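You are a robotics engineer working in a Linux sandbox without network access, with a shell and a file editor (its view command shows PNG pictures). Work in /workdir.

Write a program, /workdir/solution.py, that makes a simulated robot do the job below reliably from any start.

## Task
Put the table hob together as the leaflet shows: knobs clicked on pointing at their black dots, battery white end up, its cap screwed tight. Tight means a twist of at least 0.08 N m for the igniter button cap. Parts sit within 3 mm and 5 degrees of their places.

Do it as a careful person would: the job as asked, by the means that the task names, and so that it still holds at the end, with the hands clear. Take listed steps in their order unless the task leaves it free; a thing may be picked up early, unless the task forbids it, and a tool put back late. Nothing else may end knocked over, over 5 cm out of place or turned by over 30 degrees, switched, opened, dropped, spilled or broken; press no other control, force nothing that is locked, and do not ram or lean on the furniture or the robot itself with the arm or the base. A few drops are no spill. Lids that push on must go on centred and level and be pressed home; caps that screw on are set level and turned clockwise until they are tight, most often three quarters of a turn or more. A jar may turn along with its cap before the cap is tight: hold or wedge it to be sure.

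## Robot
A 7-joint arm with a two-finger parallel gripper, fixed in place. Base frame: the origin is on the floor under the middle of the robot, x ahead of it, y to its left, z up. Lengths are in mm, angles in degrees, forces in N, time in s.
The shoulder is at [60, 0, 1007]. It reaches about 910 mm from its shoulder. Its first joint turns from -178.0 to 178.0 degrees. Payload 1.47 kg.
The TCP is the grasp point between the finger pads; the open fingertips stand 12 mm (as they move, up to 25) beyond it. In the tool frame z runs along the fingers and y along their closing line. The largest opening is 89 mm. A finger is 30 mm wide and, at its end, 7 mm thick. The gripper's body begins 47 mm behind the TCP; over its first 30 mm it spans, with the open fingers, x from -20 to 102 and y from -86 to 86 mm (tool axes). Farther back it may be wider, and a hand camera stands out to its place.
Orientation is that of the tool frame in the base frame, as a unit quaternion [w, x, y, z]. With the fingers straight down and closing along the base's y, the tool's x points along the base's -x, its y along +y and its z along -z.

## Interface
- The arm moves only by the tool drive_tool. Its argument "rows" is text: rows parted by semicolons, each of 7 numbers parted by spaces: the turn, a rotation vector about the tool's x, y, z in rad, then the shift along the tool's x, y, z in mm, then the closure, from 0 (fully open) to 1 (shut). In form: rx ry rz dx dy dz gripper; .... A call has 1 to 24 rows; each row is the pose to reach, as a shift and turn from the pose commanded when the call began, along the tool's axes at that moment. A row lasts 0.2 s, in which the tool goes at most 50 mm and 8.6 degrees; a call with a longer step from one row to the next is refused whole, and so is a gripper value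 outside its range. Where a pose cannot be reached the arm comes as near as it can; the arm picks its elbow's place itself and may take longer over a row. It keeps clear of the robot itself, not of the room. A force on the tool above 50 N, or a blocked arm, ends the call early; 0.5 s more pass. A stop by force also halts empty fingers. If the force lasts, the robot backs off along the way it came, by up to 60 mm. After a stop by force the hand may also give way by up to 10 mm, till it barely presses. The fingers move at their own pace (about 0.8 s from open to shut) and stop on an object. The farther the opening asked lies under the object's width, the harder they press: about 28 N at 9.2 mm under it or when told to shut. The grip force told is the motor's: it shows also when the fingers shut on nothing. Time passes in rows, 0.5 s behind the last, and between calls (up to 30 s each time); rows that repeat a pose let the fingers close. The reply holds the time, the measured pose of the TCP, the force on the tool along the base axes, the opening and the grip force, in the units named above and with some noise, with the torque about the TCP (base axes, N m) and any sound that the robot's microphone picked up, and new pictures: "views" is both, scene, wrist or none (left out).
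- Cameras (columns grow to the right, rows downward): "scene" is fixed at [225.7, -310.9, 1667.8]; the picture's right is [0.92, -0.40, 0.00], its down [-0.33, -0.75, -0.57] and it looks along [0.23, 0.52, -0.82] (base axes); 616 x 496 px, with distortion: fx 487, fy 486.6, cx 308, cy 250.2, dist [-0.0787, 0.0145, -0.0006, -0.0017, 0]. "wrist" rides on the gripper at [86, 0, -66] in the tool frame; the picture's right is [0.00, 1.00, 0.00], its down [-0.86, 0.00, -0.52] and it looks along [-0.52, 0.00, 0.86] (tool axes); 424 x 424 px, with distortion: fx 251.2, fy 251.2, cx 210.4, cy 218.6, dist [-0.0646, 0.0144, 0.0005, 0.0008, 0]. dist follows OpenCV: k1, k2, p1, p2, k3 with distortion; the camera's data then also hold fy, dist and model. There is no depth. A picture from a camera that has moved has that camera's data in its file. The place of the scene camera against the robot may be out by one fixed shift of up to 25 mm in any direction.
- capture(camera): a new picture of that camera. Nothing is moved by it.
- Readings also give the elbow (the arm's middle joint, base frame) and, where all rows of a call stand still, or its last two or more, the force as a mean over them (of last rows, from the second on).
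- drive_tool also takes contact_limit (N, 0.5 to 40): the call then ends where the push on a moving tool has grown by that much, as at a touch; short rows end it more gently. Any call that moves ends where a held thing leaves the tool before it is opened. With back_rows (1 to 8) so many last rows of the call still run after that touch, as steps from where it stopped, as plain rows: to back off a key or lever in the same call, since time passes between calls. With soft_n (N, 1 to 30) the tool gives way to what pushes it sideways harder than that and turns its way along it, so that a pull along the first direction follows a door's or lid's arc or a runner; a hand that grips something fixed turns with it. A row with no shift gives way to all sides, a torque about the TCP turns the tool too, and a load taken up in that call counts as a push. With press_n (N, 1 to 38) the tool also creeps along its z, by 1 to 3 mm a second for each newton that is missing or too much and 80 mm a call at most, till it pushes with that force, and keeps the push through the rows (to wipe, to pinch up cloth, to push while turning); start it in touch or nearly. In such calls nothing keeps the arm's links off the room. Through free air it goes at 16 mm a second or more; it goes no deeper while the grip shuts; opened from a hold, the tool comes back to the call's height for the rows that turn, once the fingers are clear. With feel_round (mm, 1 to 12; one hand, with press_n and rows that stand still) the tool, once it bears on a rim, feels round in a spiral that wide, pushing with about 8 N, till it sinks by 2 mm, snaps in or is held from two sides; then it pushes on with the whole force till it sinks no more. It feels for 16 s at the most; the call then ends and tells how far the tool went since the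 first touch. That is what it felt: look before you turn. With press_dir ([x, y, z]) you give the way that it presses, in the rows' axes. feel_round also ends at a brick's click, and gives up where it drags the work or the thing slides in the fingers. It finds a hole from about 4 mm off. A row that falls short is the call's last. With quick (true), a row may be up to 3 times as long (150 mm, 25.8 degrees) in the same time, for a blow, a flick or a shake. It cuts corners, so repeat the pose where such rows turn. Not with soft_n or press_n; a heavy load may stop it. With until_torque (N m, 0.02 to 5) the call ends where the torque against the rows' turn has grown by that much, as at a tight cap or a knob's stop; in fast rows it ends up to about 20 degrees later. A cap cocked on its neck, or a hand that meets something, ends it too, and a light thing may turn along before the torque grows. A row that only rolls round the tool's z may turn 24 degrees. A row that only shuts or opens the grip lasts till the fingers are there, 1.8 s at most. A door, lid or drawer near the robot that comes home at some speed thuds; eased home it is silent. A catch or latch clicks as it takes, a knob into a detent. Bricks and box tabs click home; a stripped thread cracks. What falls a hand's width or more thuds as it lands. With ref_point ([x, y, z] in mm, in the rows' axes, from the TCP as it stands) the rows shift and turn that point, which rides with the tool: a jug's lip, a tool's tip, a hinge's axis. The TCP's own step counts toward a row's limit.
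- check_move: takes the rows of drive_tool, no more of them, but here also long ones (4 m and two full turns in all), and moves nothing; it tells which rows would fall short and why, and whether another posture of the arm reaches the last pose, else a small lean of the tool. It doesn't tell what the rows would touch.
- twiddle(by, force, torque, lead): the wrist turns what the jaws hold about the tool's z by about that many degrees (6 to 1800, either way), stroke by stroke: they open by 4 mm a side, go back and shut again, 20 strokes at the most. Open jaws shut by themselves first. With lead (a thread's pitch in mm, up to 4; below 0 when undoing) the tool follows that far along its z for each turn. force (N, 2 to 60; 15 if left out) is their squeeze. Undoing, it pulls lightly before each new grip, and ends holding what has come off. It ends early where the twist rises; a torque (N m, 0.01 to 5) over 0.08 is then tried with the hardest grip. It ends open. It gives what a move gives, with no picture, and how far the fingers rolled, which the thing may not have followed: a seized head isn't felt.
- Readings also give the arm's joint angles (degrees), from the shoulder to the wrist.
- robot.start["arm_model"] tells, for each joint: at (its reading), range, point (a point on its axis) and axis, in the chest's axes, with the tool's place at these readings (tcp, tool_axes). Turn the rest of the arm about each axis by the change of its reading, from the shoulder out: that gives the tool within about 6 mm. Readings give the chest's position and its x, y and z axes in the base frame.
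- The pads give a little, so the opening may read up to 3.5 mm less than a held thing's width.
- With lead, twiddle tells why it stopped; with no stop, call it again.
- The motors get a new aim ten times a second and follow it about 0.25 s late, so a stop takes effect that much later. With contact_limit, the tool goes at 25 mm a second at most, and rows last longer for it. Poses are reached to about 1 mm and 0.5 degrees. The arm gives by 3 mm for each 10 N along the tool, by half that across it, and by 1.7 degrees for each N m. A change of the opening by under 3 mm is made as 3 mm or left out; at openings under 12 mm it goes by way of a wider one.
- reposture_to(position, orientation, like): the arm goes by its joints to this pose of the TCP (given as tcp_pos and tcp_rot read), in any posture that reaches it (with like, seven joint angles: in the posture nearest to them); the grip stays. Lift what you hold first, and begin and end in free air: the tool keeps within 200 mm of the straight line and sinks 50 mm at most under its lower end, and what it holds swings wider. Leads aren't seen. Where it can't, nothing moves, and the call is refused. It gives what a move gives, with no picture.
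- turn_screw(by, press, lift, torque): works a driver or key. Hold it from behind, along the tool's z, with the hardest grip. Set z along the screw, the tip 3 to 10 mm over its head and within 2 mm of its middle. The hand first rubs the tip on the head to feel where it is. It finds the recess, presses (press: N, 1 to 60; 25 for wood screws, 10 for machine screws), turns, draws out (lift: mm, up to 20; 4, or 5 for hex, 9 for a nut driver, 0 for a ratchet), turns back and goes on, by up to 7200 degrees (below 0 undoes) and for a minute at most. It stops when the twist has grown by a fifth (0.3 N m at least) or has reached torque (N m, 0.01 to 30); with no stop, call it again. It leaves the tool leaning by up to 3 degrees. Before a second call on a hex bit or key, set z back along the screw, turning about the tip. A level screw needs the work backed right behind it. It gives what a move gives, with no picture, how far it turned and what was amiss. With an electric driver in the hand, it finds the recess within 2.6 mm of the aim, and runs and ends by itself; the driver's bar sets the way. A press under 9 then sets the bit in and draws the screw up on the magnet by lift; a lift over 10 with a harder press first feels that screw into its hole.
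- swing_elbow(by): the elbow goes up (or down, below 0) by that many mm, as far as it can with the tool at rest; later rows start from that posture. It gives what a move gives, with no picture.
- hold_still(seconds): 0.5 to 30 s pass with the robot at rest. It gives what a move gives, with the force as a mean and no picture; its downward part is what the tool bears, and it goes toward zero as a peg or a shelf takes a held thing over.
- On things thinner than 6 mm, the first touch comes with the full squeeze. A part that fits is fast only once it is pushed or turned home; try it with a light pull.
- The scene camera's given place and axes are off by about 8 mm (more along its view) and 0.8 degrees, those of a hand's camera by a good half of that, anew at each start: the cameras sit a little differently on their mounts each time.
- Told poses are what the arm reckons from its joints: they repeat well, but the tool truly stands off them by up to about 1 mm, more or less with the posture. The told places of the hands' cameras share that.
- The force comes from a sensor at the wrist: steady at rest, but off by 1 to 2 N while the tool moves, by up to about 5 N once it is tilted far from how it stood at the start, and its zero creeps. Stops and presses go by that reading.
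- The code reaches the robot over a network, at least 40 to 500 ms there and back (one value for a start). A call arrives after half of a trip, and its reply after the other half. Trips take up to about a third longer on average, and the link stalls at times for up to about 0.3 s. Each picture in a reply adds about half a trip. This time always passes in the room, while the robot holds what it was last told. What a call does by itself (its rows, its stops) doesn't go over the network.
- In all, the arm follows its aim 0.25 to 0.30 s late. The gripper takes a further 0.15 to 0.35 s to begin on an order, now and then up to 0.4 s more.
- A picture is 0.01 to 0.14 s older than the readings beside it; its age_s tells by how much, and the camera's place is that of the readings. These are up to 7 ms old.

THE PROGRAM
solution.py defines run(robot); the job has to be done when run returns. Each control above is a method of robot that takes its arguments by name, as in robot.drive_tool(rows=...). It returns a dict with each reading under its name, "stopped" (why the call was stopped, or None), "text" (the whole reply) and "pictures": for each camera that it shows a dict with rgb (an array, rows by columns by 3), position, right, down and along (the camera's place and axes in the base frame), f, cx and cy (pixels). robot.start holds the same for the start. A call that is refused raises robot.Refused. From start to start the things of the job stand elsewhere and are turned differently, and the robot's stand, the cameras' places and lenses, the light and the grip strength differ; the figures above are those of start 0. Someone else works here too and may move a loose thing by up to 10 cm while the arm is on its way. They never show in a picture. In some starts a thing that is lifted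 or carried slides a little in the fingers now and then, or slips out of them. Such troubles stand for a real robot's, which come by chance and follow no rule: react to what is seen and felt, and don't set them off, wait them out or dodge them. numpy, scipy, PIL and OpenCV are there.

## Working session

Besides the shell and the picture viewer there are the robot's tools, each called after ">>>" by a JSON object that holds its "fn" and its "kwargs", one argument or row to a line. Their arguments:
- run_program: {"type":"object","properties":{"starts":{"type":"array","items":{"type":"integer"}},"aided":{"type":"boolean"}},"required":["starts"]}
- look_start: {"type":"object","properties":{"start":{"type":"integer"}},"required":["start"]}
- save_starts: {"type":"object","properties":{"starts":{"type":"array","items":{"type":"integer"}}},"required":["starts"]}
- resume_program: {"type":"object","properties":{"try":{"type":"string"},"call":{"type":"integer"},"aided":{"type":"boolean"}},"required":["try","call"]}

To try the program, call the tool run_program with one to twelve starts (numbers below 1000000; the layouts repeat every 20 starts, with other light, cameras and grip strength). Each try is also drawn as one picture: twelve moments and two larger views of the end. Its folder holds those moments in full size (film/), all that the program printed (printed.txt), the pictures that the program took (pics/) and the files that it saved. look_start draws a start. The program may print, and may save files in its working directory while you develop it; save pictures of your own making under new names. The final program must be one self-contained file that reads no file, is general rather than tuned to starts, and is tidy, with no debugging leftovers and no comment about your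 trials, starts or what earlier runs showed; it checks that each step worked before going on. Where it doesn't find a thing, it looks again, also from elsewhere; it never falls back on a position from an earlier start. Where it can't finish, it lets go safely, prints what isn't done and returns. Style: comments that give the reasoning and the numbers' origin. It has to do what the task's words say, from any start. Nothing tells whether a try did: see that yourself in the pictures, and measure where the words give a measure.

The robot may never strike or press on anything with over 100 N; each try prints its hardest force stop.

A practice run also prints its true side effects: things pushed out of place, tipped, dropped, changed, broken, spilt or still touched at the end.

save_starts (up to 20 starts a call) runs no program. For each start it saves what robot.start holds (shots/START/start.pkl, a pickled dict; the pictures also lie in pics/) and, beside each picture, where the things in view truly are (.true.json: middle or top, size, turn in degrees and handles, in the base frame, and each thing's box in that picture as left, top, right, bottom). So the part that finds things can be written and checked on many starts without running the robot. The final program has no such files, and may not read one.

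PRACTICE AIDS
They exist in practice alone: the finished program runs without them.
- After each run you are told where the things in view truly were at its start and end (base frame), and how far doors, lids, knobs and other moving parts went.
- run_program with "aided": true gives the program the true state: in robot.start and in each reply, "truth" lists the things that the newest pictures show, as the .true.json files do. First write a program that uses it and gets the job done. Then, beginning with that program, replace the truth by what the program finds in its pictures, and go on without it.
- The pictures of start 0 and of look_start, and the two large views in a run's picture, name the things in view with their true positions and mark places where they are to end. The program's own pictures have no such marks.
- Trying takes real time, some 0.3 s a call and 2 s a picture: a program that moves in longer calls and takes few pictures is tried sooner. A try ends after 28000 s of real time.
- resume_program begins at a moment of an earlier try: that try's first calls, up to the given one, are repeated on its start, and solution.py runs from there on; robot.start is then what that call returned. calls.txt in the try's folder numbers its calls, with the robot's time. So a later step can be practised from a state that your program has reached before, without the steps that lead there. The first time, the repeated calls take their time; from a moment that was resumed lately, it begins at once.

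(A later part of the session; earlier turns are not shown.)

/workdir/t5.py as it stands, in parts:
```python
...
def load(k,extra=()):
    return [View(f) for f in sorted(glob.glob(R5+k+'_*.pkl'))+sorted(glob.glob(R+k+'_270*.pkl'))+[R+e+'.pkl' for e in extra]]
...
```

View /workdir/v/a.png

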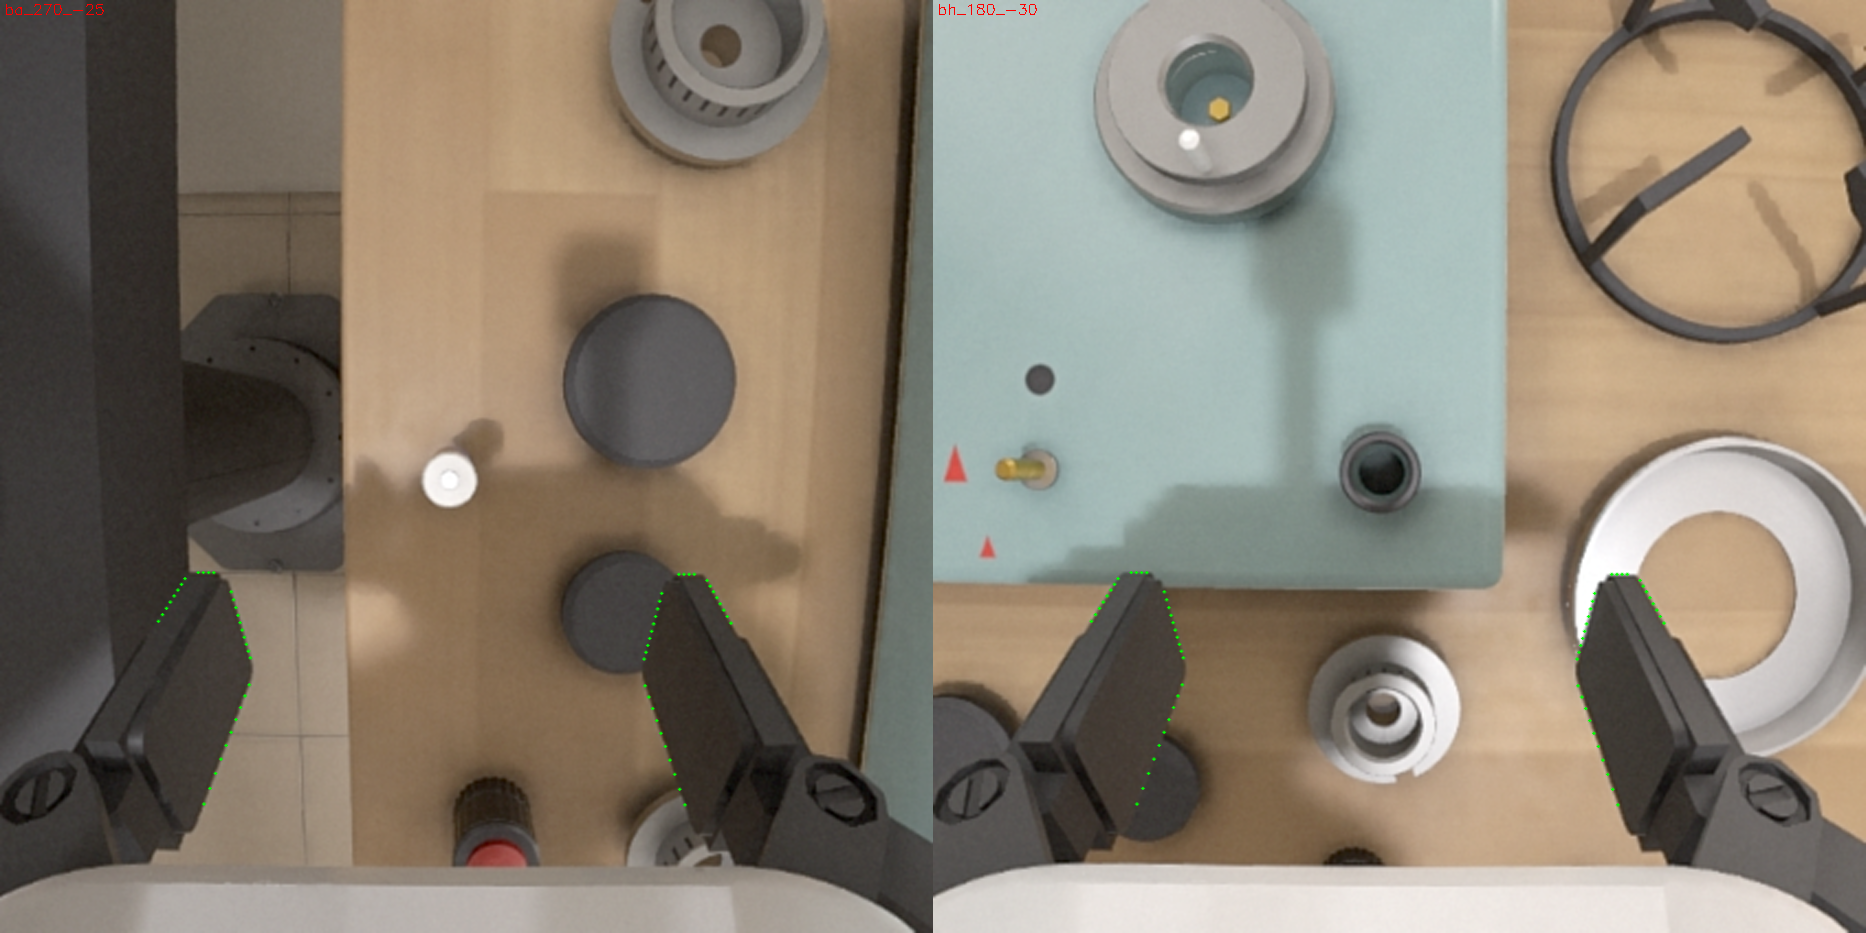

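```bash
mkdir -p /workdir/src; cd /workdir/src; cat > a_geo.py <<'E'
import cv2
import numpy as np
from scipy import ndimage
from scipy.spatial.transform import Rotation

# ---------------------------------------------------------------------------------------------
# Poses: 4 x 4 matrices, mm and degrees
# ---------------------------------------------------------------------------------------------

UP = np.array([0.0, 0.0, 1.0])
FINGERS_DOWN = np.diag([-1.0, 1.0, -1.0, 1.0])


def pose(position=(0, 0, 0), turn=(0, 0, 0)):
    """A pose from a position and a rotation vector in degrees."""
    result = np.eye(4)
    result[:3, :3] = Rotation.from_rotvec(turn, degrees=True).as_matrix()
    result[:3, 3] = position
    return result


def upright(x=0.0, y=0.0, z=0.0, yaw=0.0):
    return pose((x, y, z), (0, 0, yaw))


def tool_pose(position, yaw, pitch=0.0, roll=0.0):
    """Fingers down. At yaw 0 the hand camera looks along +x; pitch raises its view."""
    return (upright(*position, yaw) @ pose(turn=(0, -pitch, 0)) @ pose(turn=(roll, 0, 0))
            @ FINGERS_DOWN)


def inverse(frame):
    return np.linalg.inv(frame)


def carry(frame, points):
    return np.asarray(points, float) @ frame[:3, :3].T + frame[:3, 3]


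def shifted(frame, shift):
    return pose(shift) @ frame


def raised(frame, height):
    return shifted(frame, (0, 0, height))


def nudged(frame, step):
    """Shift a frame by step[:3] and turn it about its origin by step[3:], along the base axes."""
    result = pose(turn=step[3:]) @ frame
    result[:3, 3] = frame[:3, 3] + step[:3]
    return result


def difference(start, goal):
    """The step that nudges start onto goal."""
    turn = Rotation.from_matrix(goal[:3, :3] @ start[:3, :3].T).as_rotvec(degrees=True)
    return np.r_[goal[:3, 3] - start[:3, 3], turn]


def yaw_of(frame):
    """The turn about the vertical that is left when the frame's lean is taken out."""
    return np.degrees(np.arctan2(frame[1, 0] - frame[0, 1], frame[0, 0] + frame[1, 1]))


def tilt_of(frame):
    return np.degrees(np.arccos(np.clip(frame[2, 2], -1, 1)))


def levelled(frame):
    return upright(*frame[:3, 3], yaw_of(frame))


def wrapped(angle, period=360.0):
    return (angle + period / 2) % period - period / 2


def apart(a, b):
    """The horizontal distance between two poses."""
    return float(np.hypot(*(a[:2, 3] - b[:2, 3])))


# ---------------------------------------------------------------------------------------------
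# Shapes: edges to look for, and solids that hide things and must be kept clear of
# ---------------------------------------------------------------------------------------------

def ring(radius, z, side="all", centre=(0, 0), span=(0, 360), spacing=3.0):
    """Samples of a level circle: rows of point, tangent and a normal that must face the camera.

    Shiny walls mirror their surroundings, so some circles show well on one side only: "far" is
    the half away from the camera, "near" the half towards it.
    """
    count = max(10, int(np.radians(span[1] - span[0]) * radius / spacing))
    angles = np.radians(span[0] + (span[1] - span[0]) * (np.arange(count) + 0.5) / count)
    out = np.c_[np.cos(angles), np.sin(angles), np.zeros(count)]
    normal = {"all": 0 * out + UP, "far": 0.06 * UP - out, "near": out - 0.2 * UP}[side]
    return np.c_[out * radius + (*centre, z), np.cross(UP, out), normal]


def line(start, end, side="all", spacing=2.0, trim=0.8):
    """Samples of a straight edge; for "far" its face lies to the left of its direction."""
    start, end = np.array(start, float), np.array(end, float)
    length = np.linalg.norm(end - start)
    along = (end - start) / length
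    count = max(2, int(length / spacing))
    points = start + np.linspace(trim, length - trim, count)[:, None] * along
    normal = {"all": UP, "far": np.cross(UP, along) + 0.06 * UP, "any": 0 * UP}[side]
    return np.c_[points, np.tile(along, (count, 1)), np.tile(normal, (count, 1))]


def outline(corners, z, side="all", **options):
    """The edges of a level polygon whose corners run anticlockwise."""
    ends = [(*corner, z) for corner in corners]
    return np.vstack([line(a, b, side, **options) for a, b in zip(ends, ends[1:] + ends[:1])])


def rectangle(x0, x1, y0, y1):
    return [(x0, y0), (x1, y0), (x1, y1), (x0, y1)]


def moved_edges(frame, edges):
    turn = frame[:3, :3].T
    return np.c_[carry(frame, edges[:, :3]), edges[:, 3:6] @ turn, edges[:, 6:] @ turn]


class Solid:
    """A box or a tube about its z axis, given by half its size and the pose of its middle."""

    def __init__(self, frame, half, bore=None):
        self.frame, self.half, self.bore = frame, np.array(half, float), bore

    def moved(self, frame):
        return Solid(frame @ self.frame, self.half, self.bore)

    def distance(self, points):
        """Signed distance from each point, negative inside."""
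        local = (points - self.frame[:3, 3]) @ self.frame[:3, :3]
        if self.bore is None:
            over = np.abs(local) - self.half
        else:
            radius = np.hypot(local[..., 0], local[..., 1])
            wall = radius - self.half[0]
            if self.bore:
                wall = np.maximum(wall, self.bore - radius)
            over = np.stack([wall, np.abs(local[..., 2]) - self.half[2]], -1)
        return np.linalg.norm(np.maximum(over, 0), axis=-1) + np.minimum(over.max(-1), 0)

    def skin(self, spacing):
        """Points on the surface."""
        axes = [np.linspace(-h, h, int(2 * h / spacing) + 2) for h in self.half]
        if self.bore is None:
            grid = np.stack(np.meshgrid(*axes), -1).reshape(-1, 3)
            points = grid[(np.abs(grid) > self.half - 1e-6).any(1)]
        else:
            points = np.vstack([ring(self.half[0], z, spacing=spacing)[:, :3] for z in axes[2]])
        return carry(self.frame, points)


def box(x, y, z):
    low, high = np.sort([x, y, z]).T
    return Solid(pose((low + high) / 2), (high - low) / 2)


def tube(radius, z, bore=0.0, centre=(0, 0)):
    return Solid(pose((*centre, sum(z) / 2)), (radius, radius, (z[1] - z[0]) / 2), bore)


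def moved_solids(frame, solids):
    return [solid.moved(frame) for solid in solids]


def nearby(solids, points, margin):
    """Those solids that can come within the margin of the points."""
    middle = (points.min(0) + points.max(0)) / 2
    reach = np.linalg.norm(points - middle, axis=1).max() + margin
    return [solid for solid in solids if solid.distance(middle) < reach]


def clearance(points, solids, enough=15.0):
    """The least distance from the points to the solids; more than enough is not worked out."""
    return min([enough] + [s.distance(points).min() for s in nearby(solids, points, enough)])


E
cat > b_model.py <<'E'
# ---------------------------------------------------------------------------------------------
# The kit. Sizes were measured by fitting these edges to hand camera pictures from many sides.
# ---------------------------------------------------------------------------------------------

# The hob's frame lies on the table under its middle: x to the cook's right, y to the back.
HOB_HALF = (175.0, 115.0)
HOB_TOP = 62.5
BURNER_TOP = 76.0
PIN_TOP = 87.5
STEM_TOP = 78.0
WELL_TOP = 75.0
LARGE, SMALL = (-90.0, 25.0), (90.0, 25.0)
STEMS = ((-38.0, -80.0), (38.0, -80.0))
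WELL = (138.0, -80.0)


def hob_shape():
    """The hob's edges and solids; the dots and flame marks fix which way round it stands."""
    edges = [ring(10.4, 74.5, "far", WELL, spacing=2), ring(8.0, 73.6, "near", WELL, spacing=2)]
    solids = [box((-HOB_HALF[0], HOB_HALF[0]), (-HOB_HALF[1], HOB_HALF[1]), (0, HOB_TOP)),
              tube(10.5, (HOB_TOP, WELL_TOP), 7.5, WELL)]
    for (x, y), radius in ((LARGE, 33.85), (SMALL, 26.75)):
        edges += [ring(radius, 75.9, "all", (x, y)), ring(13.0, 76.4, "near", (x, y))]
        solids += [tube(radius, (HOB_TOP, BURNER_TOP), 12, (x, y)),
                   tube(2.5, (BURNER_TOP, PIN_TOP), 0, (x, y - radius + 3.8))]
    for x, y in STEMS:
        edges += [ring(4.45, 62.6, "all", (x, y + 26.3), spacing=1.5),
                  ring(5.85, 63.7, "near", (x, y), spacing=2)]
        for dx, dy, half_width, half_height in ((-26.1, 2.0, 3.55, 5.75), (-16.1, -22.2, 2.35, 4)):
            corners = np.array([(-1, -1), (1, -1), (0, 1)]) * (half_width, half_height)
            edges.append(outline(corners + (x + dx, y + dy), 62.6, trim=1.5))
        solids.append(tube(3.0, (HOB_TOP, STEM_TOP), 0, (x, y)))
    return np.vstack(edges), solids


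HOB_EDGES, HOB_SOLIDS = hob_shape()


class Kind:
    """One sort of part. Its frame is at the middle of its foot, z up.

    period: the turn after which it looks the same again, 0 for a round part.
    marks: those edges that show its turn.
    """

    def __init__(self, name, radius, height, edges, solids, marks=(), period=0):
        self.name, self.radius, self.height, self.period = name, radius, height, period
        self.edges = np.vstack([*edges, *marks])
        self.is_mark = np.arange(len(self.edges)) >= sum(map(len, edges))
        self.solids = solids


def head_kind(name, radius):
    """A stub, a flange with a notch at -y for the burner's pin, and a slotted crown."""
    crown = radius - 10.3
    edges = [ring(radius, 13.3, span=(-78, 258)), ring(crown, 26.0),
             ring(crown - 4.7, 26.0, "near"), ring(6.8, 13.3)]
    notch = [line((x, 0.5 - radius, 13.3), (x, 8.5 - radius, 13.3), spacing=1) for x in (-3.7, 3.7)]
    solids = [tube(11, (0, 10), 7), tube(radius, (10, 13), 7), tube(crown, (13, 26), crown - 5.7)]
    return Kind(name, radius, 26, edges, solids, notch, 360)


def cap_kind(name, radius):
    """A plain disc on a spigot that goes into the head's crown."""
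    return Kind(name, radius, 13, [ring(radius, 11.0, spacing=2)],
                [tube(radius - 10, (0, 7)), tube(radius, (7, 13))])


def support_kind():
    """A ring with four legs on the diagonals, each carrying an arm that points inward."""
    edges, arms, solids = [], [], [tube(71, (0, 6), 65)]
    for angle in (45, 135, 225, 315):
        span, turn = (angle + 8, angle + 82), upright(yaw=angle)
        edges += [ring(71.0, 6.0, "far", span=span, spacing=4),
                  ring(71.0, 1.5, "near", span=span, spacing=4),
                  ring(65.15, 6.0, "near", span=span, spacing=4),
                  ring(65.15, 1.5, "far", span=span, spacing=4)]
        arms.append(moved_edges(turn, outline(rectangle(27.9, 70.2, -3.15, 3.15), 53.6, "far",
                                              spacing=3, trim=1.5)))
        solids += [box((28, 70), (-3, 3), (43, 54)).moved(turn),
                   box((63, 71), (-3, 3), (0, 54)).moved(turn)]
    return Kind("pan support", 71, 54, edges, solids, arms, 90)


DISH = Kind("drip dish", 64, 15,
            [ring(34.9, 2.3), ring(63.15, 15.0, "far", spacing=4),
             ring(59.2, 2.0, "far", spacing=5)],
            [tube(61, (0, 2), 35), tube(63.5, (0, 15), 60)])
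LARGE_HEAD, SMALL_HEAD = head_kind("large burner head", 36), head_kind("small burner head", 29)
LARGE_CAP, SMALL_CAP = cap_kind("large burner cap", 29), cap_kind("small burner cap", 22)
SUPPORT = support_kind()
# A disc with a bar across it; the white stripe on the bar points along +y.
KNOB = Kind("knob", 19, 23, [ring(19.0, 1.5, "near", spacing=2)],
            [tube(19, (0, 5)), box((-7, 7), (-18, 18), (5, 23))],
            [outline(rectangle(-7.3, 7.3, -17.85, 17.85), 21.7, "far"),
             outline(rectangle(-1.8, 1.8, 2.95, 17.2), 23.4, spacing=1.2)], 360)
# Blue up to 36 mm, white above.
BATTERY = Kind("battery", 7, 50,
               [ring(7.1, 48.8, "far", spacing=1.2), ring(7.1, 36.2, "near", spacing=1.2),
                ring(7.1, 0.9, "near", spacing=1.2)], [tube(7, (0, 49))])
IGNITER = Kind("igniter button cap", 15, 32,
               [ring(15.0, 25.9, "far", spacing=2), ring(10.1, 30.1, "far", spacing=1.5),
                ring(14.6, 0.7, "near", spacing=2)], [tube(15, (0, 27)), tube(10, (27, 31))])

# ---------------------------------------------------------------------------------------------
# The hand, in the tool frame
# ---------------------------------------------------------------------------------------------

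FULL_OPENING = 88.8
# Where the readings put the hand camera. Its true place is measured anew at each start.
CAMERA_TILT = 31.15
CAMERA = pose((86.45, 0, -66.6), (0, -CAMERA_TILT, 0)) @ upright(yaw=90)


def tip_reach(opening):
    """How far the fingertips stand beyond the TCP: a 53 mm link's arc, fitted to touches."""
    return 25.1 - 53 + np.sqrt(53 ** 2 - ((opening - 19) / 2) ** 2)


def hand_solids(opening):
    """Fingers, knuckles, links, body and camera, as measured in pictures of the hand."""
    pad, tip = opening / 2, tip_reach(opening)
    link = 54 + 0.37 * opening
    solids = []
    for side in (-1, 1):
        solids += [box((-15, 15), (side * pad, side * (pad + 7.5)), (tip - 17, tip)),
                   box((-15, 15), (side * pad, side * (pad + 13.5)), (tip - 39, tip - 17)),
                   box((-17, 17), (side * pad, side * (pad + 20)), (tip - 50, tip - 39)),
                   box((-16, 16), (side * pad, side * (pad + 34)), (tip - 58, tip - 50)),
                   box((-12, 12), (side * pad, side * link), (-90, tip - 56))]
    return solids + [box((-24, 24), (-54, 54), (-85, -46)), box((-38, 38), (-54, 54), (-170, -85)),
                     box((-59, -30), (-21, 21), (-128, -68)), box((38, 76), (-6, 6), (-130, -85)),
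                     box((72, 112), (-18, 18), (-108, -52)), tube(42, (-290, -170))]


def hand_points(opening):
    solids = hand_solids(opening)
    return np.vstack([solid.skin(7.5 if solid.frame[2, 3] > -30 else 16) for solid in solids])


def finger_edges():
    """The outline of the fully open fingertips as the hand camera sees it."""
    edges = []
    for side in (-1, 1):
        pad, back = side * FULL_OPENING / 2, side * 52.05
        edges += [line((15, back, -4), (15, back, 9), "any"),
                  line((15, side * 46, 10.55), (15, side * 51, 10.55), "any", spacing=1),
                  line((-11, pad, 10.55), (11, pad, 10.55), "any"),
                  line((-14.55, pad, -22), (-14.55, pad, 8), "any")]
    return np.vstack(edges)


FINGER_EDGES = finger_edges()


E
cat > c_view.py <<'E'
# ---------------------------------------------------------------------------------------------
# Pictures and edge fitting
# ---------------------------------------------------------------------------------------------

def sample(image, pixels, border=0.0):
    """Interpolated image values at an array of pixel positions with at least two axes."""
    grid = pixels.reshape(-1, pixels.shape[-2], 2).astype(np.float32)
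    values = cv2.remap(image, grid, None, cv2.INTER_LINEAR, borderValue=border)
    return values.reshape(pixels.shape[:-1] + image.shape[2:])


class View:
    """One picture with its camera; mount is the camera's true pose against the told one."""

    def __init__(self, picture, mount, opening=None):
        self.rgb = cv2.GaussianBlur(picture["rgb"].astype(np.float32), (0, 0), 0.6)
        self.focal = np.array([picture["f"], picture.get("fy", picture["f"])])
        self.centre = np.array([picture["cx"], picture["cy"]])
        self.dist = np.array(picture.get("dist", np.zeros(5)), float)
        self.told = pose(picture["position"])
        axes = np.array([picture["right"], picture["down"], picture["along"]]).T
        self.told[:3, :3] = Rotation.from_matrix(axes).as_matrix()
        self.camera = self.told @ mount
        self.tool = self.told @ inverse(CAMERA)
        self.opening = opening
        # Twice the resolution keeps linear interpolation from pulling edges to pixel centres.
        self.fine = cv2.resize(self.rgb, None, fx=2, fy=2, interpolation=cv2.INTER_CUBIC)
        across, down = (cv2.Sobel(self.rgb, -1, *order) / 8 for order in ((1, 0), (0, 1)))
        self.slopes = np.dstack([(a * b).sum(2) for a, b in
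                                 ((across, across), (across, down), (down, down))])
        # Most pixels lie on plain surfaces, so the median slope is the grain's.
        self.grain = max(1.0, np.sqrt(np.median(self.slopes[..., 0] + self.slopes[..., 2])))

    def project(self, points, camera=None):
        camera = self.camera if camera is None else camera
        local = (points - camera[:3, 3]) @ camera[:3, :3]
        depth = np.maximum(local[..., 2], 1e-3)
        x, y = local[..., 0] / depth, local[..., 1] / depth
        k1, k2, p1, p2, k3 = self.dist
        square = np.minimum(x * x + y * y, 3.0)
        gain = 1 + square * (k1 + square * (k2 + square * k3))
        bent = np.stack([x * gain + 2 * p1 * x * y + p2 * (square + 2 * x * x),
                         y * gain + p1 * (square + 2 * y * y) + 2 * p2 * x * y], -1)
        return bent * self.focal + self.centre

    def on_level(self, pixels, z):
        """Where the rays through these pixels meet the level z."""
        plain = (np.reshape(pixels, (-1, 1, 2)) - self.centre) / self.focal
        plain = cv2.undistortPoints(plain, np.eye(3), self.dist).reshape(-1, 2)
        rays = np.c_[plain, np.ones(len(plain))] @ self.camera[:3, :3].T
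        return self.camera[:3, 3] + rays * ((z - self.camera[2, 3]) / rays[:, 2:])

    def unmasked(self):
        """The pixels that the hand does not cover."""
        mask = np.ones(self.rgb.shape[:2], np.uint8)
        for solid in moved_solids(self.tool, hand_solids(self.opening)[:11]):
            corners = self.project(solid.skin(20))
            hull = cv2.convexHull(np.clip(corners, -2000, 2000).astype(np.int32))
            cv2.fillConvexPoly(mask, hull, 0)
        return cv2.erode(mask, np.ones((5, 5), np.uint8), borderValue=0).astype(np.float32)

    def visible(self, edges, solids=()):
        """Which edge samples face the camera with neither the hand nor a solid in the way."""
        points = edges[:, :3]
        towards = self.camera[:3, 3] - points
        seen = (towards * edges[:, 6:]).sum(1) >= 0
        seen &= sample(self.mask, self.project(points)[None])[0] > 0.5
        if seen.any() and solids:
            towards = towards[seen] / np.linalg.norm(towards[seen], axis=1)[:, None]
            rays = points[seen, None] + towards[:, None] * np.arange(3, 85, 2.5)[:, None]
            free = np.ones(len(rays), bool)
            for solid in nearby(solids, rays.reshape(-1, 3), 1):
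                free &= solid.distance(rays).min(1) > 0.3
            seen[seen] = free
        return seen

    def trace(self, edges):
        """The pixels of edge samples and the unit normals across them."""
        pixels = self.project(edges[..., :3])
        along = self.project(edges[..., :3] + 0.1 * edges[..., 3:6]) - pixels
        along /= np.linalg.norm(along, axis=-1, keepdims=True) + 1e-9
        return pixels, along[..., ::-1] * (-1, 1)

    def contrast(self, pixels, normals):
        """From 0 to 1: how clearly an edge runs through each pixel across its normal."""
        xx, xy, yy = np.moveaxis(sample(self.slopes, pixels), -1, 0)
        nx, ny = normals[..., 0], normals[..., 1]
        across = xx * nx * nx + 2 * xy * nx * ny + yy * ny * ny
        across = np.maximum(2 * across - xx - yy, 0)
        return np.tanh(np.sqrt(across) / (4 + 3 * self.grain))

    def find_edges(self, pixels, normals, reach):
        """The clearest near edge within reach along each normal: its pixel and a weight."""
        offsets = np.arange(-reach - 1, reach + 1.01, 0.25)
        lines = pixels[:, None] + offsets[:, None] * normals[:, None]
        along = normals[:, None, ::-1] * (-0.7, 0.7)
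        profile = sum(sample(self.fine, 2 * (lines + k * along) + 0.5) for k in (-1, 0, 1)) / 3
        slope = np.linalg.norm(profile[:, 4:] - profile[:, :-4], axis=2)
        before, here, after = slope[:, :-2], slope[:, 1:-1], slope[:, 2:]
        offsets = offsets[3:-3]
        merit = here * (here > before) * (here >= after) * np.exp(-0.8 * (offsets / reach) ** 2)
        best = np.arange(len(pixels)), merit.argmax(1)
        bend = np.minimum(before[best] - 2 * here[best] + after[best], -1e-6)
        found = offsets[best[1]] + np.clip(0.125 * (before[best] - after[best]) / bend, -0.2, 0.2)
        weight = np.clip((here[best] - 2 * self.grain) / 8, 0, 1) * (merit[best] > 0)
        return pixels + normals * found[:, None], weight


def solve(misfit, spread, start, tolerance):
    """Gauss-Newton steps on pixel misfits, with Cauchy weights against stray edges.

    spread is each unknown's expected distance from zero; an unknown with spread 0 stays fixed.
    """
    value, free = np.array(start, float), np.flatnonzero(spread)
    pull = np.diag(1 / np.asarray(spread, float)[free] ** 2)
    for _ in range(3):
        errors = misfit(value)
        slopes = np.array([misfit(value + 0.01 * np.eye(len(value))[k]) - errors for k in free])
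        slopes /= 0.01
        weighted = slopes / (1 + (errors / tolerance) ** 2)
        value[free] -= np.linalg.solve(weighted @ slopes.T + pull,
                                       weighted @ errors + pull @ value[free])
    return value


def fit(views, edges, guess, spread, own=(), others=(), reaches=(4, 2.5, 1.5), start=None):
    """Lay a shape's edges on the pictures. Returns its pose and the share of edges found.

    spread says how far it may lie from the guess, along and about the base axes. own and others
    are the solids that may hide edges, in the shape's frame and in the base frame.
    """
    step = np.zeros(6) if start is None else difference(guess, start)
    frame = nudged(guess, step)
    solids = [*moved_solids(frame, own), *others]
    seen = [(view, edges[view.visible(moved_edges(frame, edges), solids)]) for view in views]
    seen = [(view, part) for view, part in seen if len(part)]
    if sum(len(part) for _, part in seen) < 8:
        return frame, 0.0
    for reach in reaches:
        found = []
        for view, part in seen:
            pixels, normals = view.trace(moved_edges(frame, part))
            found.append((view, part[:, :3], normals, *view.find_edges(pixels, normals, reach)))

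        def misfit(trial):
            placed = nudged(guess, trial)
            return np.concatenate([weight * ((view.project(carry(placed, points)) - at) * n).sum(1)
                                   for view, points, n, at, weight in found])

        step = solve(misfit, spread, step, reach / 3)
        frame = nudged(guess, step)
    weights = np.concatenate([entry[-1] for entry in found])
    return frame, float(np.mean((weights > 0.2) & (np.abs(misfit(step)) < 0.9 * weights)))


def search(views, edges, guess, span, step, turns=(0,), own=(), others=()):
    """Try a grid of level shifts and turns; returns the pose whose edges show best."""
    offsets = np.arange(-span, span + 1e-6, step)
    shifts = np.stack(np.meshgrid(offsets, offsets, [0]), -1).reshape(-1, 3)
    best, best_merit = guess, -1.0
    for turn in turns:
        frame = nudged(guess, (0, 0, 0, 0, 0, turn))
        placed, solids = moved_edges(frame, edges), [*moved_solids(frame, own), *others]
        total, count = np.zeros(len(shifts)), 0
        for view in views:
            part = placed[view.visible(placed, solids)]
            if len(part):
                pixels = view.project(part[:, :3] + shifts[:, None])
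                total += view.contrast(pixels, view.trace(part)[1]).sum(1)
                count += len(part)
        # The 5 keeps a pose with hardly any edge in sight from winning by luck.
        merit = total / (count + 5)
        if merit.max() > best_merit:
            best, best_merit = shifted(frame, shifts[merit.argmax()]), merit.max()
    return best, best_merit


E
python3 - <<'E'
import re
s=open('/workdir/src/c_view.py').read()
s=s.replace("        self.opening = opening\n","        self.mask = self.unmasked(opening)\n").replace('''    def unmasked(self):
        """The pixels that the hand does not cover."""
        mask = np.ones(self.rgb.shape[:2], np.uint8)
        for solid in moved_solids(self.tool, hand_solids(self.opening)[:11]):
            corners = self.project(solid.skin(20))
''','''    def unmasked(self, opening):
        """1 for the pixels that the hand does not cover."""
        mask = np.ones(self.rgb.shape[:2], np.uint8)
        for solid in [] if opening is None else hand_solids(opening)[:11]:
            corners = self.project(carry(self.tool, solid.skin(20)))
''')
open('/workdir/src/c_view.py','w').write(s)
E
cat > d_arm.py <<'E'
# ---------------------------------------------------------------------------------------------
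# The arm
# ---------------------------------------------------------------------------------------------

class Trouble(Exception):
    """A step did not go as planned; the message says what was seen or felt."""


SHOULDER = np.array([60.0, 0.0, 1007.0])
# Elbow up and wrist straight: the posture from which the hand turns farthest both ways.
EASY_POSTURE = (0, 0, 0, 110, 0, 70, 0)


def bearing(frame):
    """The direction from the shoulder to a pose."""
    return np.degrees(np.arctan2(frame[1, 3] - SHOULDER[1], frame[0, 3] - SHOULDER[0]))


def heading(tool):
    return yaw_of(tool @ FINGERS_DOWN)


def wrist_angle(tool):
    """About what the last joint reads at this pose, with the elbow up."""
    return wrapped(bearing(tool) + 180 - heading(tool))


def stretch(tool):
    """The distance from shoulder to wrist. By the arm model the wrist lies 247 mm behind the TCP
    and 76 mm off the tool's axis, and the elbow lets this run from about 135 to 649 mm."""
    axis = tool[:3, 2]
    back = tool[:3, 3] - 247 * axis - SHOULDER
    along = back @ axis
    return np.hypot(along, np.linalg.norm(back - along * axis) - 76)


def in_reach(tool):
    return 160 < stretch(tool) < 632 and abs(wrist_angle(tool)) < 162


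class Arm:
    """Absolute moves on top of the robot's relative rows."""

    def __init__(self, robot):
        self.robot = robot
        self.reading = robot.start
        self.aim = self.pose
        self.closure = 0.0
        self.mount = np.eye(4)

    @property
    def pose(self):
        w, x, y, z = self.reading["tcp_rot"]
        return pose(self.reading["tcp_pos"],
                    Rotation.from_quat([x, y, z, w]).as_rotvec(degrees=True))

    @property
    def opening(self):
        return self.reading["gripper_width"]

    def call(self, control, **arguments):
        """Any control that moves the arm in a way of its own."""
        self.reading = getattr(self.robot, control)(**arguments)
        self.aim = self.pose
        return self.reading

    def rows(self, poses):
        steps = [inverse(self.aim) @ frame for frame in poses]
        return "; ".join(
            " ".join(f"{value:.5f}" for value in
                     (*Rotation.from_matrix(step[:3, :3]).as_rotvec(), *step[:3, 3], self.closure))
            for step in steps)

    def drive(self, poses, **options):
        """One call through these poses; returns why it stopped, or None."""
        self.reading = self.robot.drive_tool(rows=self.rows(poses), **options)
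        # Rows count from the commanded pose, which is not told. The joints stick about 0.4 mm
        # off it, so it is reckoned along and only drawn gently towards the readings.
        error = difference(poses[-1], self.pose)
        lost = self.reading["stopped"] or np.linalg.norm(error[:3]) > 2.0
        self.aim = self.pose if lost else nudged(poses[-1], 0.3 * error)
        return self.reading["stopped"]

    def path(self, goals, stride=40.0, swing=8.0):
        """Poses along straight lines through the goals, turning the way that the wrist allows."""
        poses, start, wrist = [], self.aim, self.reading["joint angles"][6]
        for goal in goals:
            # The wrist's reading tells which way round the short way is.
            wrist += wrapped(wrist_angle(start) - wrist)
            turn = wrapped(heading(goal) - heading(start))
            after = wrist + wrapped(bearing(goal) - bearing(start)) - turn
            if abs(turn) > 25:
                turn += 360 * round(after / 360)
            wrist += wrapped(bearing(goal) - bearing(start)) - turn
            lean = difference(nudged(start, (0, 0, 0, 0, 0, turn)), goal)
            lean[3:] = upright(yaw=-turn)[:3, :3] @ lean[3:]
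            size = max(np.linalg.norm(lean[:3]) / stride, np.hypot(turn, np.linalg.norm(lean[3:])) / swing)
            # Long moves start and end with two shorter rows, so that held things are not jerked.
            paces = [1.0] * max(1, int(np.ceil(size)))
            if size > 2.5:
                paces = [0.3, 0.7] + paces[2:] + [0.7, 0.3]
            for share in np.cumsum(paces) / sum(paces):
                poses.append(nudged(nudged(start, share * lean), (0, 0, 0, 0, 0, share * turn)))
            start = goal
        return poses

    def move(self, *goals, stride=40.0, **options):
        """Move through the goals; returns why it stopped, or None."""
        poses = self.path(goals, stride)
        for first in range(0, len(poses), 24):
            stopped = self.drive(poses[first:first + 24], **options)
            if stopped:
                return stopped
        return None

    def travel(self, *goals):
        """A move through free air, which has to arrive."""
        stopped = self.move(*goals)
        error = difference(self.pose, goals[-1])
        if stopped or np.linalg.norm(error[:3]) > 4 or np.linalg.norm(error[3:]) > 3:
            raise Trouble(stopped or "the arm fell short of its goal")

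    def can_follow(self, *goals):
        poses = self.path(goals, stride=150.0, swing=45.0)
        poses = [poses[k] for k in np.unique(np.linspace(0, len(poses) - 1, 24).round().astype(int))]
        return "would fall short" not in self.robot.check_move(rows=self.rows(poses))

    def ease_posture(self, goal):
        """Go to a pose by the joints, with the elbow up."""
        x, y, z, w = Rotation.from_matrix(goal[:3, :3]).as_quat()
        like = (bearing(goal), *EASY_POSTURE[1:6], wrist_angle(goal))
        self.call("reposture_to", position=goal[:3, 3].tolist(), orientation=[w, x, y, z],
                  like=[float(angle) for angle in like])

    def set_opening(self, opening):
        self.closure = float(np.clip(1 - opening / FULL_OPENING, 0, 1))
        self.drive([self.aim] * 2)

    def look(self):
        picture = self.robot.capture(camera="wrist")["pictures"]["wrist"]
        return View(picture, self.mount, self.opening)


E
cat > e_hob.py <<'E'
# ---------------------------------------------------------------------------------------------
# Finding the hob, and the hand camera's true mounting
# ---------------------------------------------------------------------------------------------

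# The usual height of a table. It only aims the first picture; the hob's size then tells the rest.
TABLE_GUESS = 740.0


def enamel_patch(view):
    """The outline, in pixels, of the largest patch of the hob's blue-green, or None."""
    red, green, blue = np.moveaxis(view.rgb, -1, 0)
    # Its green exceeds its red by 8 to 20 % of their sum; white and grey things stay under 4 %.
    teal = ((green - red) / (green + red + 20) > 0.05) & (blue > 0.8 * green) & (blue < 1.25 * green)
    teal = cv2.morphologyEx(teal.astype(np.uint8), cv2.MORPH_OPEN, np.ones((3, 3), np.uint8))
    patches = cv2.findContours(teal, cv2.RETR_EXTERNAL, cv2.CHAIN_APPROX_NONE)[0]
    patch = max(patches, key=cv2.contourArea, default=None)
    return None if patch is None or cv2.contourArea(patch) < 1200 else patch[:, 0].astype(float)


def rough_hob(view, table):
    """The hob's pose from its colour alone, taken to face the robot; None if it is not in view."""
    patch = enamel_patch(view)
    if patch is None:
        return None
    points = view.on_level(patch, table + HOB_TOP)[:, :2].astype(np.float32)
    middle, size, angle = cv2.minAreaRect(points)
    if not (200 < max(size) < 520 and 100 < min(size) < 400):
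        return None
    hob = upright(*middle, table, angle + (0 if size[0] > size[1] else 90))
    facing_away = abs(wrapped(yaw_of(hob) + 90 - bearing(hob))) > 90
    return hob @ upright(yaw=180 * facing_away)


def exact_hob(view, guess):
    """The hob's pose in one picture from above, either way round, and the share of edges found."""
    results = []
    for turn, height in [(t, h) for t in (0, 180) for h in (0, -12, 12, -24, 24, -40, 40)]:
        frame = rough_hob(view, guess[2, 3] + height)
        if frame is None:
            continue
        frame, _ = search([view], HOB_EDGES[::2], frame @ upright(yaw=turn), 16, 2, (-2, 0, 2))
        results.append(fit([view], HOB_EDGES, frame, (20, 20, 20, 0, 0, 5), HOB_SOLIDS))
        if results[-1][1] > 0.7:
            break
    return max(results, key=lambda result: result[1], default=(guess, 0.0))


def calibrate(views, hob, mount):
    """The hob's pose and the camera's mounting that explain all these views together.

    The open fingertips fix the camera's place on the hand, the hob seen from several sides
    fixes its aim. Returns the hob, the mounting and the share of edges found.
    """
    # At first each picture is matched alone, since the told camera may be 20 pixels out.
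    hobs, hands = [], []
    for view in views:
        view.camera = view.told @ mount
        frame, _ = search([view], HOB_EDGES[::2], hob, 20, 1.5)
        hobs.append(fit([view], HOB_EDGES, frame, (10, 10, 10, 1, 1, 1), HOB_SOLIDS))
    used = [(view, frame) for view, (frame, share) in zip(views, hobs) if share > 0.5]
    if len(used) < 3:
        return hob, mount, 0.0
    unknowns = np.r_[difference(np.eye(4), mount), np.zeros(6)]
    spread = (6, 6, 6, 0.6, 0.6, 0.6, 30, 30, 30, 0, 0, 5)
    for round_, reach in enumerate((1.5, 6, 3, 1.5)):
        found = []
        for view, own_frame in used:
            frame = nudged(hob, unknowns[6:]) if round_ else own_frame
            edges = HOB_EDGES[view.visible(moved_edges(frame, HOB_EDGES),
                                           moved_solids(frame, HOB_SOLIDS))]
            targets = [(edges, frame, min(reach, 3), None)]
            if round_:
                targets.append((FINGER_EDGES, view.tool, reach, view.tool))
            for edges, frame, far, fixed in targets:
                pixels, normals = view.trace(moved_edges(frame, edges))
                found.append((view, edges[:, :3], fixed, normals, *view.find_edges(pixels, normals, far)))

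        def misfit(trial):
            correction, placed = pose(trial[:3], trial[3:6]), nudged(hob, trial[6:])
            return np.concatenate([
                weight * ((view.project(carry(placed if fixed is None else fixed, points),
                                        view.told @ correction) - at) * n).sum(1)
                for view, points, fixed, n, at, weight in found])

        for tolerance in (10, 1) if round_ < 2 else (0.5,):
            unknowns = solve(misfit, spread, unknowns, tolerance)
        mount = pose(unknowns[:3], unknowns[3:6])
        for view in views:
            view.camera = view.told @ mount
            view.mask = view.unmasked(FULL_OPENING)
    weights = np.concatenate([entry[-1] for entry in found])
    share = np.mean((weights > 0.2) & (np.abs(misfit(unknowns)) < weights))
    return nudged(hob, unknowns[6:]), mount, float(share)


def camera_over(point, height, yaw, pitch=-CAMERA_TILT):
    """The tool pose that puts the hand camera at a height over a point, by default looking
    straight down."""
    tool = tool_pose((0, 0, 0), yaw, pitch)
    return shifted(tool, np.add(point, (0, 0, height)) - (tool @ CAMERA)[:3, 3])


E
cat > x_survey.py <<'E'
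import pickle
def run(robot):
    arm=Arm(robot); pics=[]
    def look():
        p=robot.capture(camera='wrist')['pictures']['wrist']; pics.append(p); return View(p,arm.mount,arm.opening)
    hob=rough_hob(View(robot.start['pictures']['scene'],np.eye(4)),TABLE_GUESS)
    print('rough',hob[:3,3].round(),yaw_of(hob))
    def station(x,y,h,yaw,pitch=-CAMERA_TILT):
        t=camera_over(carry(hob,(x,y,0)),h,yaw_of(hob)+90+yaw,pitch)
        for _ in range(30):
            if stretch(t)<625: break
            b=np.radians(bearing(t)); t=shifted(t,(-10*np.cos(b),-10*np.sin(b),0))
        print('   ',t[:3,3].round(),round(stretch(t)),round(wrist_angle(t)))
        return t
    t=station(0,10,420,180)
    arm.travel(t); print(arm.reading['joint angles'],arm.reading['time_s'])
    if abs(arm.reading['joint angles'][2])>30: arm.ease_posture(t); print('eased',arm.reading['joint angles'],arm.reading['time_s'])
    views=[look()]
    hob,share=exact_hob(views[0],hob); print('first',hob[:3,3].round(1),yaw_of(hob),share)
    for s in [(-200,10,340,240),(-200,-150,340,270),(0,-130,260,180),(220,-150,340,90),(260,10,340,110),(60,-40,220,90),(-60,-40,220,270)]:
        arm.travel(station(*s)); views.append(look()); print(s,arm.reading['joint angles'],arm.reading['time_s'])
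    hob,arm.mount,share=calibrate(views,hob,arm.mount)
    print('RESULT',hob[:3,3].round(1),round(yaw_of(hob),2),difference(np.eye(4),arm.mount).round(2),round(share,2))
    pickle.dump(pics,open('survey.pkl','wb'))
E
cd ..; cat src/[a-e]_*.py > lib.py; cat lib.py src/x_survey.py > solution.py
cat > t10.py <<'E'
from lib import *
import pickle
for s in range(20):
    d=pickle.load(open(f'shots/{s}/start.pkl','rb'))
    h=rough_hob(View(d['pictures']['scene'],np.eye(4)),740); print(s,None if h is None else (h[:3,3].round(),round(yaw_of(h))))
E
python3 t10.py
```

```text
0 (array([606., 190., 740.]), -90)
1 (array([604.,  37., 740.]), -92)
2 (array([654., 114., 740.]), -90)
3 (array([572., 173., 740.]), -91)
4 (array([566.,  10., 740.]), -91)
5 (array([569., 159., 740.]), -90)
6 (array([583., 182., 740.]), -92)
7 (array([557., 144., 740.]), -89)
8 (array([623., 150., 740.]), -91)
9 (array([668., 150., 740.]), -90)
10 (array([586.,  28., 740.]), -89)
11 (array([564., 105., 740.]), -91)
12 (array([731.,  56., 740.]), -90)
13 (array([571.,  58., 740.]), -89)
14 (array([562., 112., 740.]), -91)
15 (array([555., 200., 740.]), -90)
16 (array([ 573., -366.,  740.]), -134)
17 (array([552.,  28., 740.]), -90)
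18 (array([657., 147., 740.]), -90)
19 (array([687.,  74., 740.]), -89)
```

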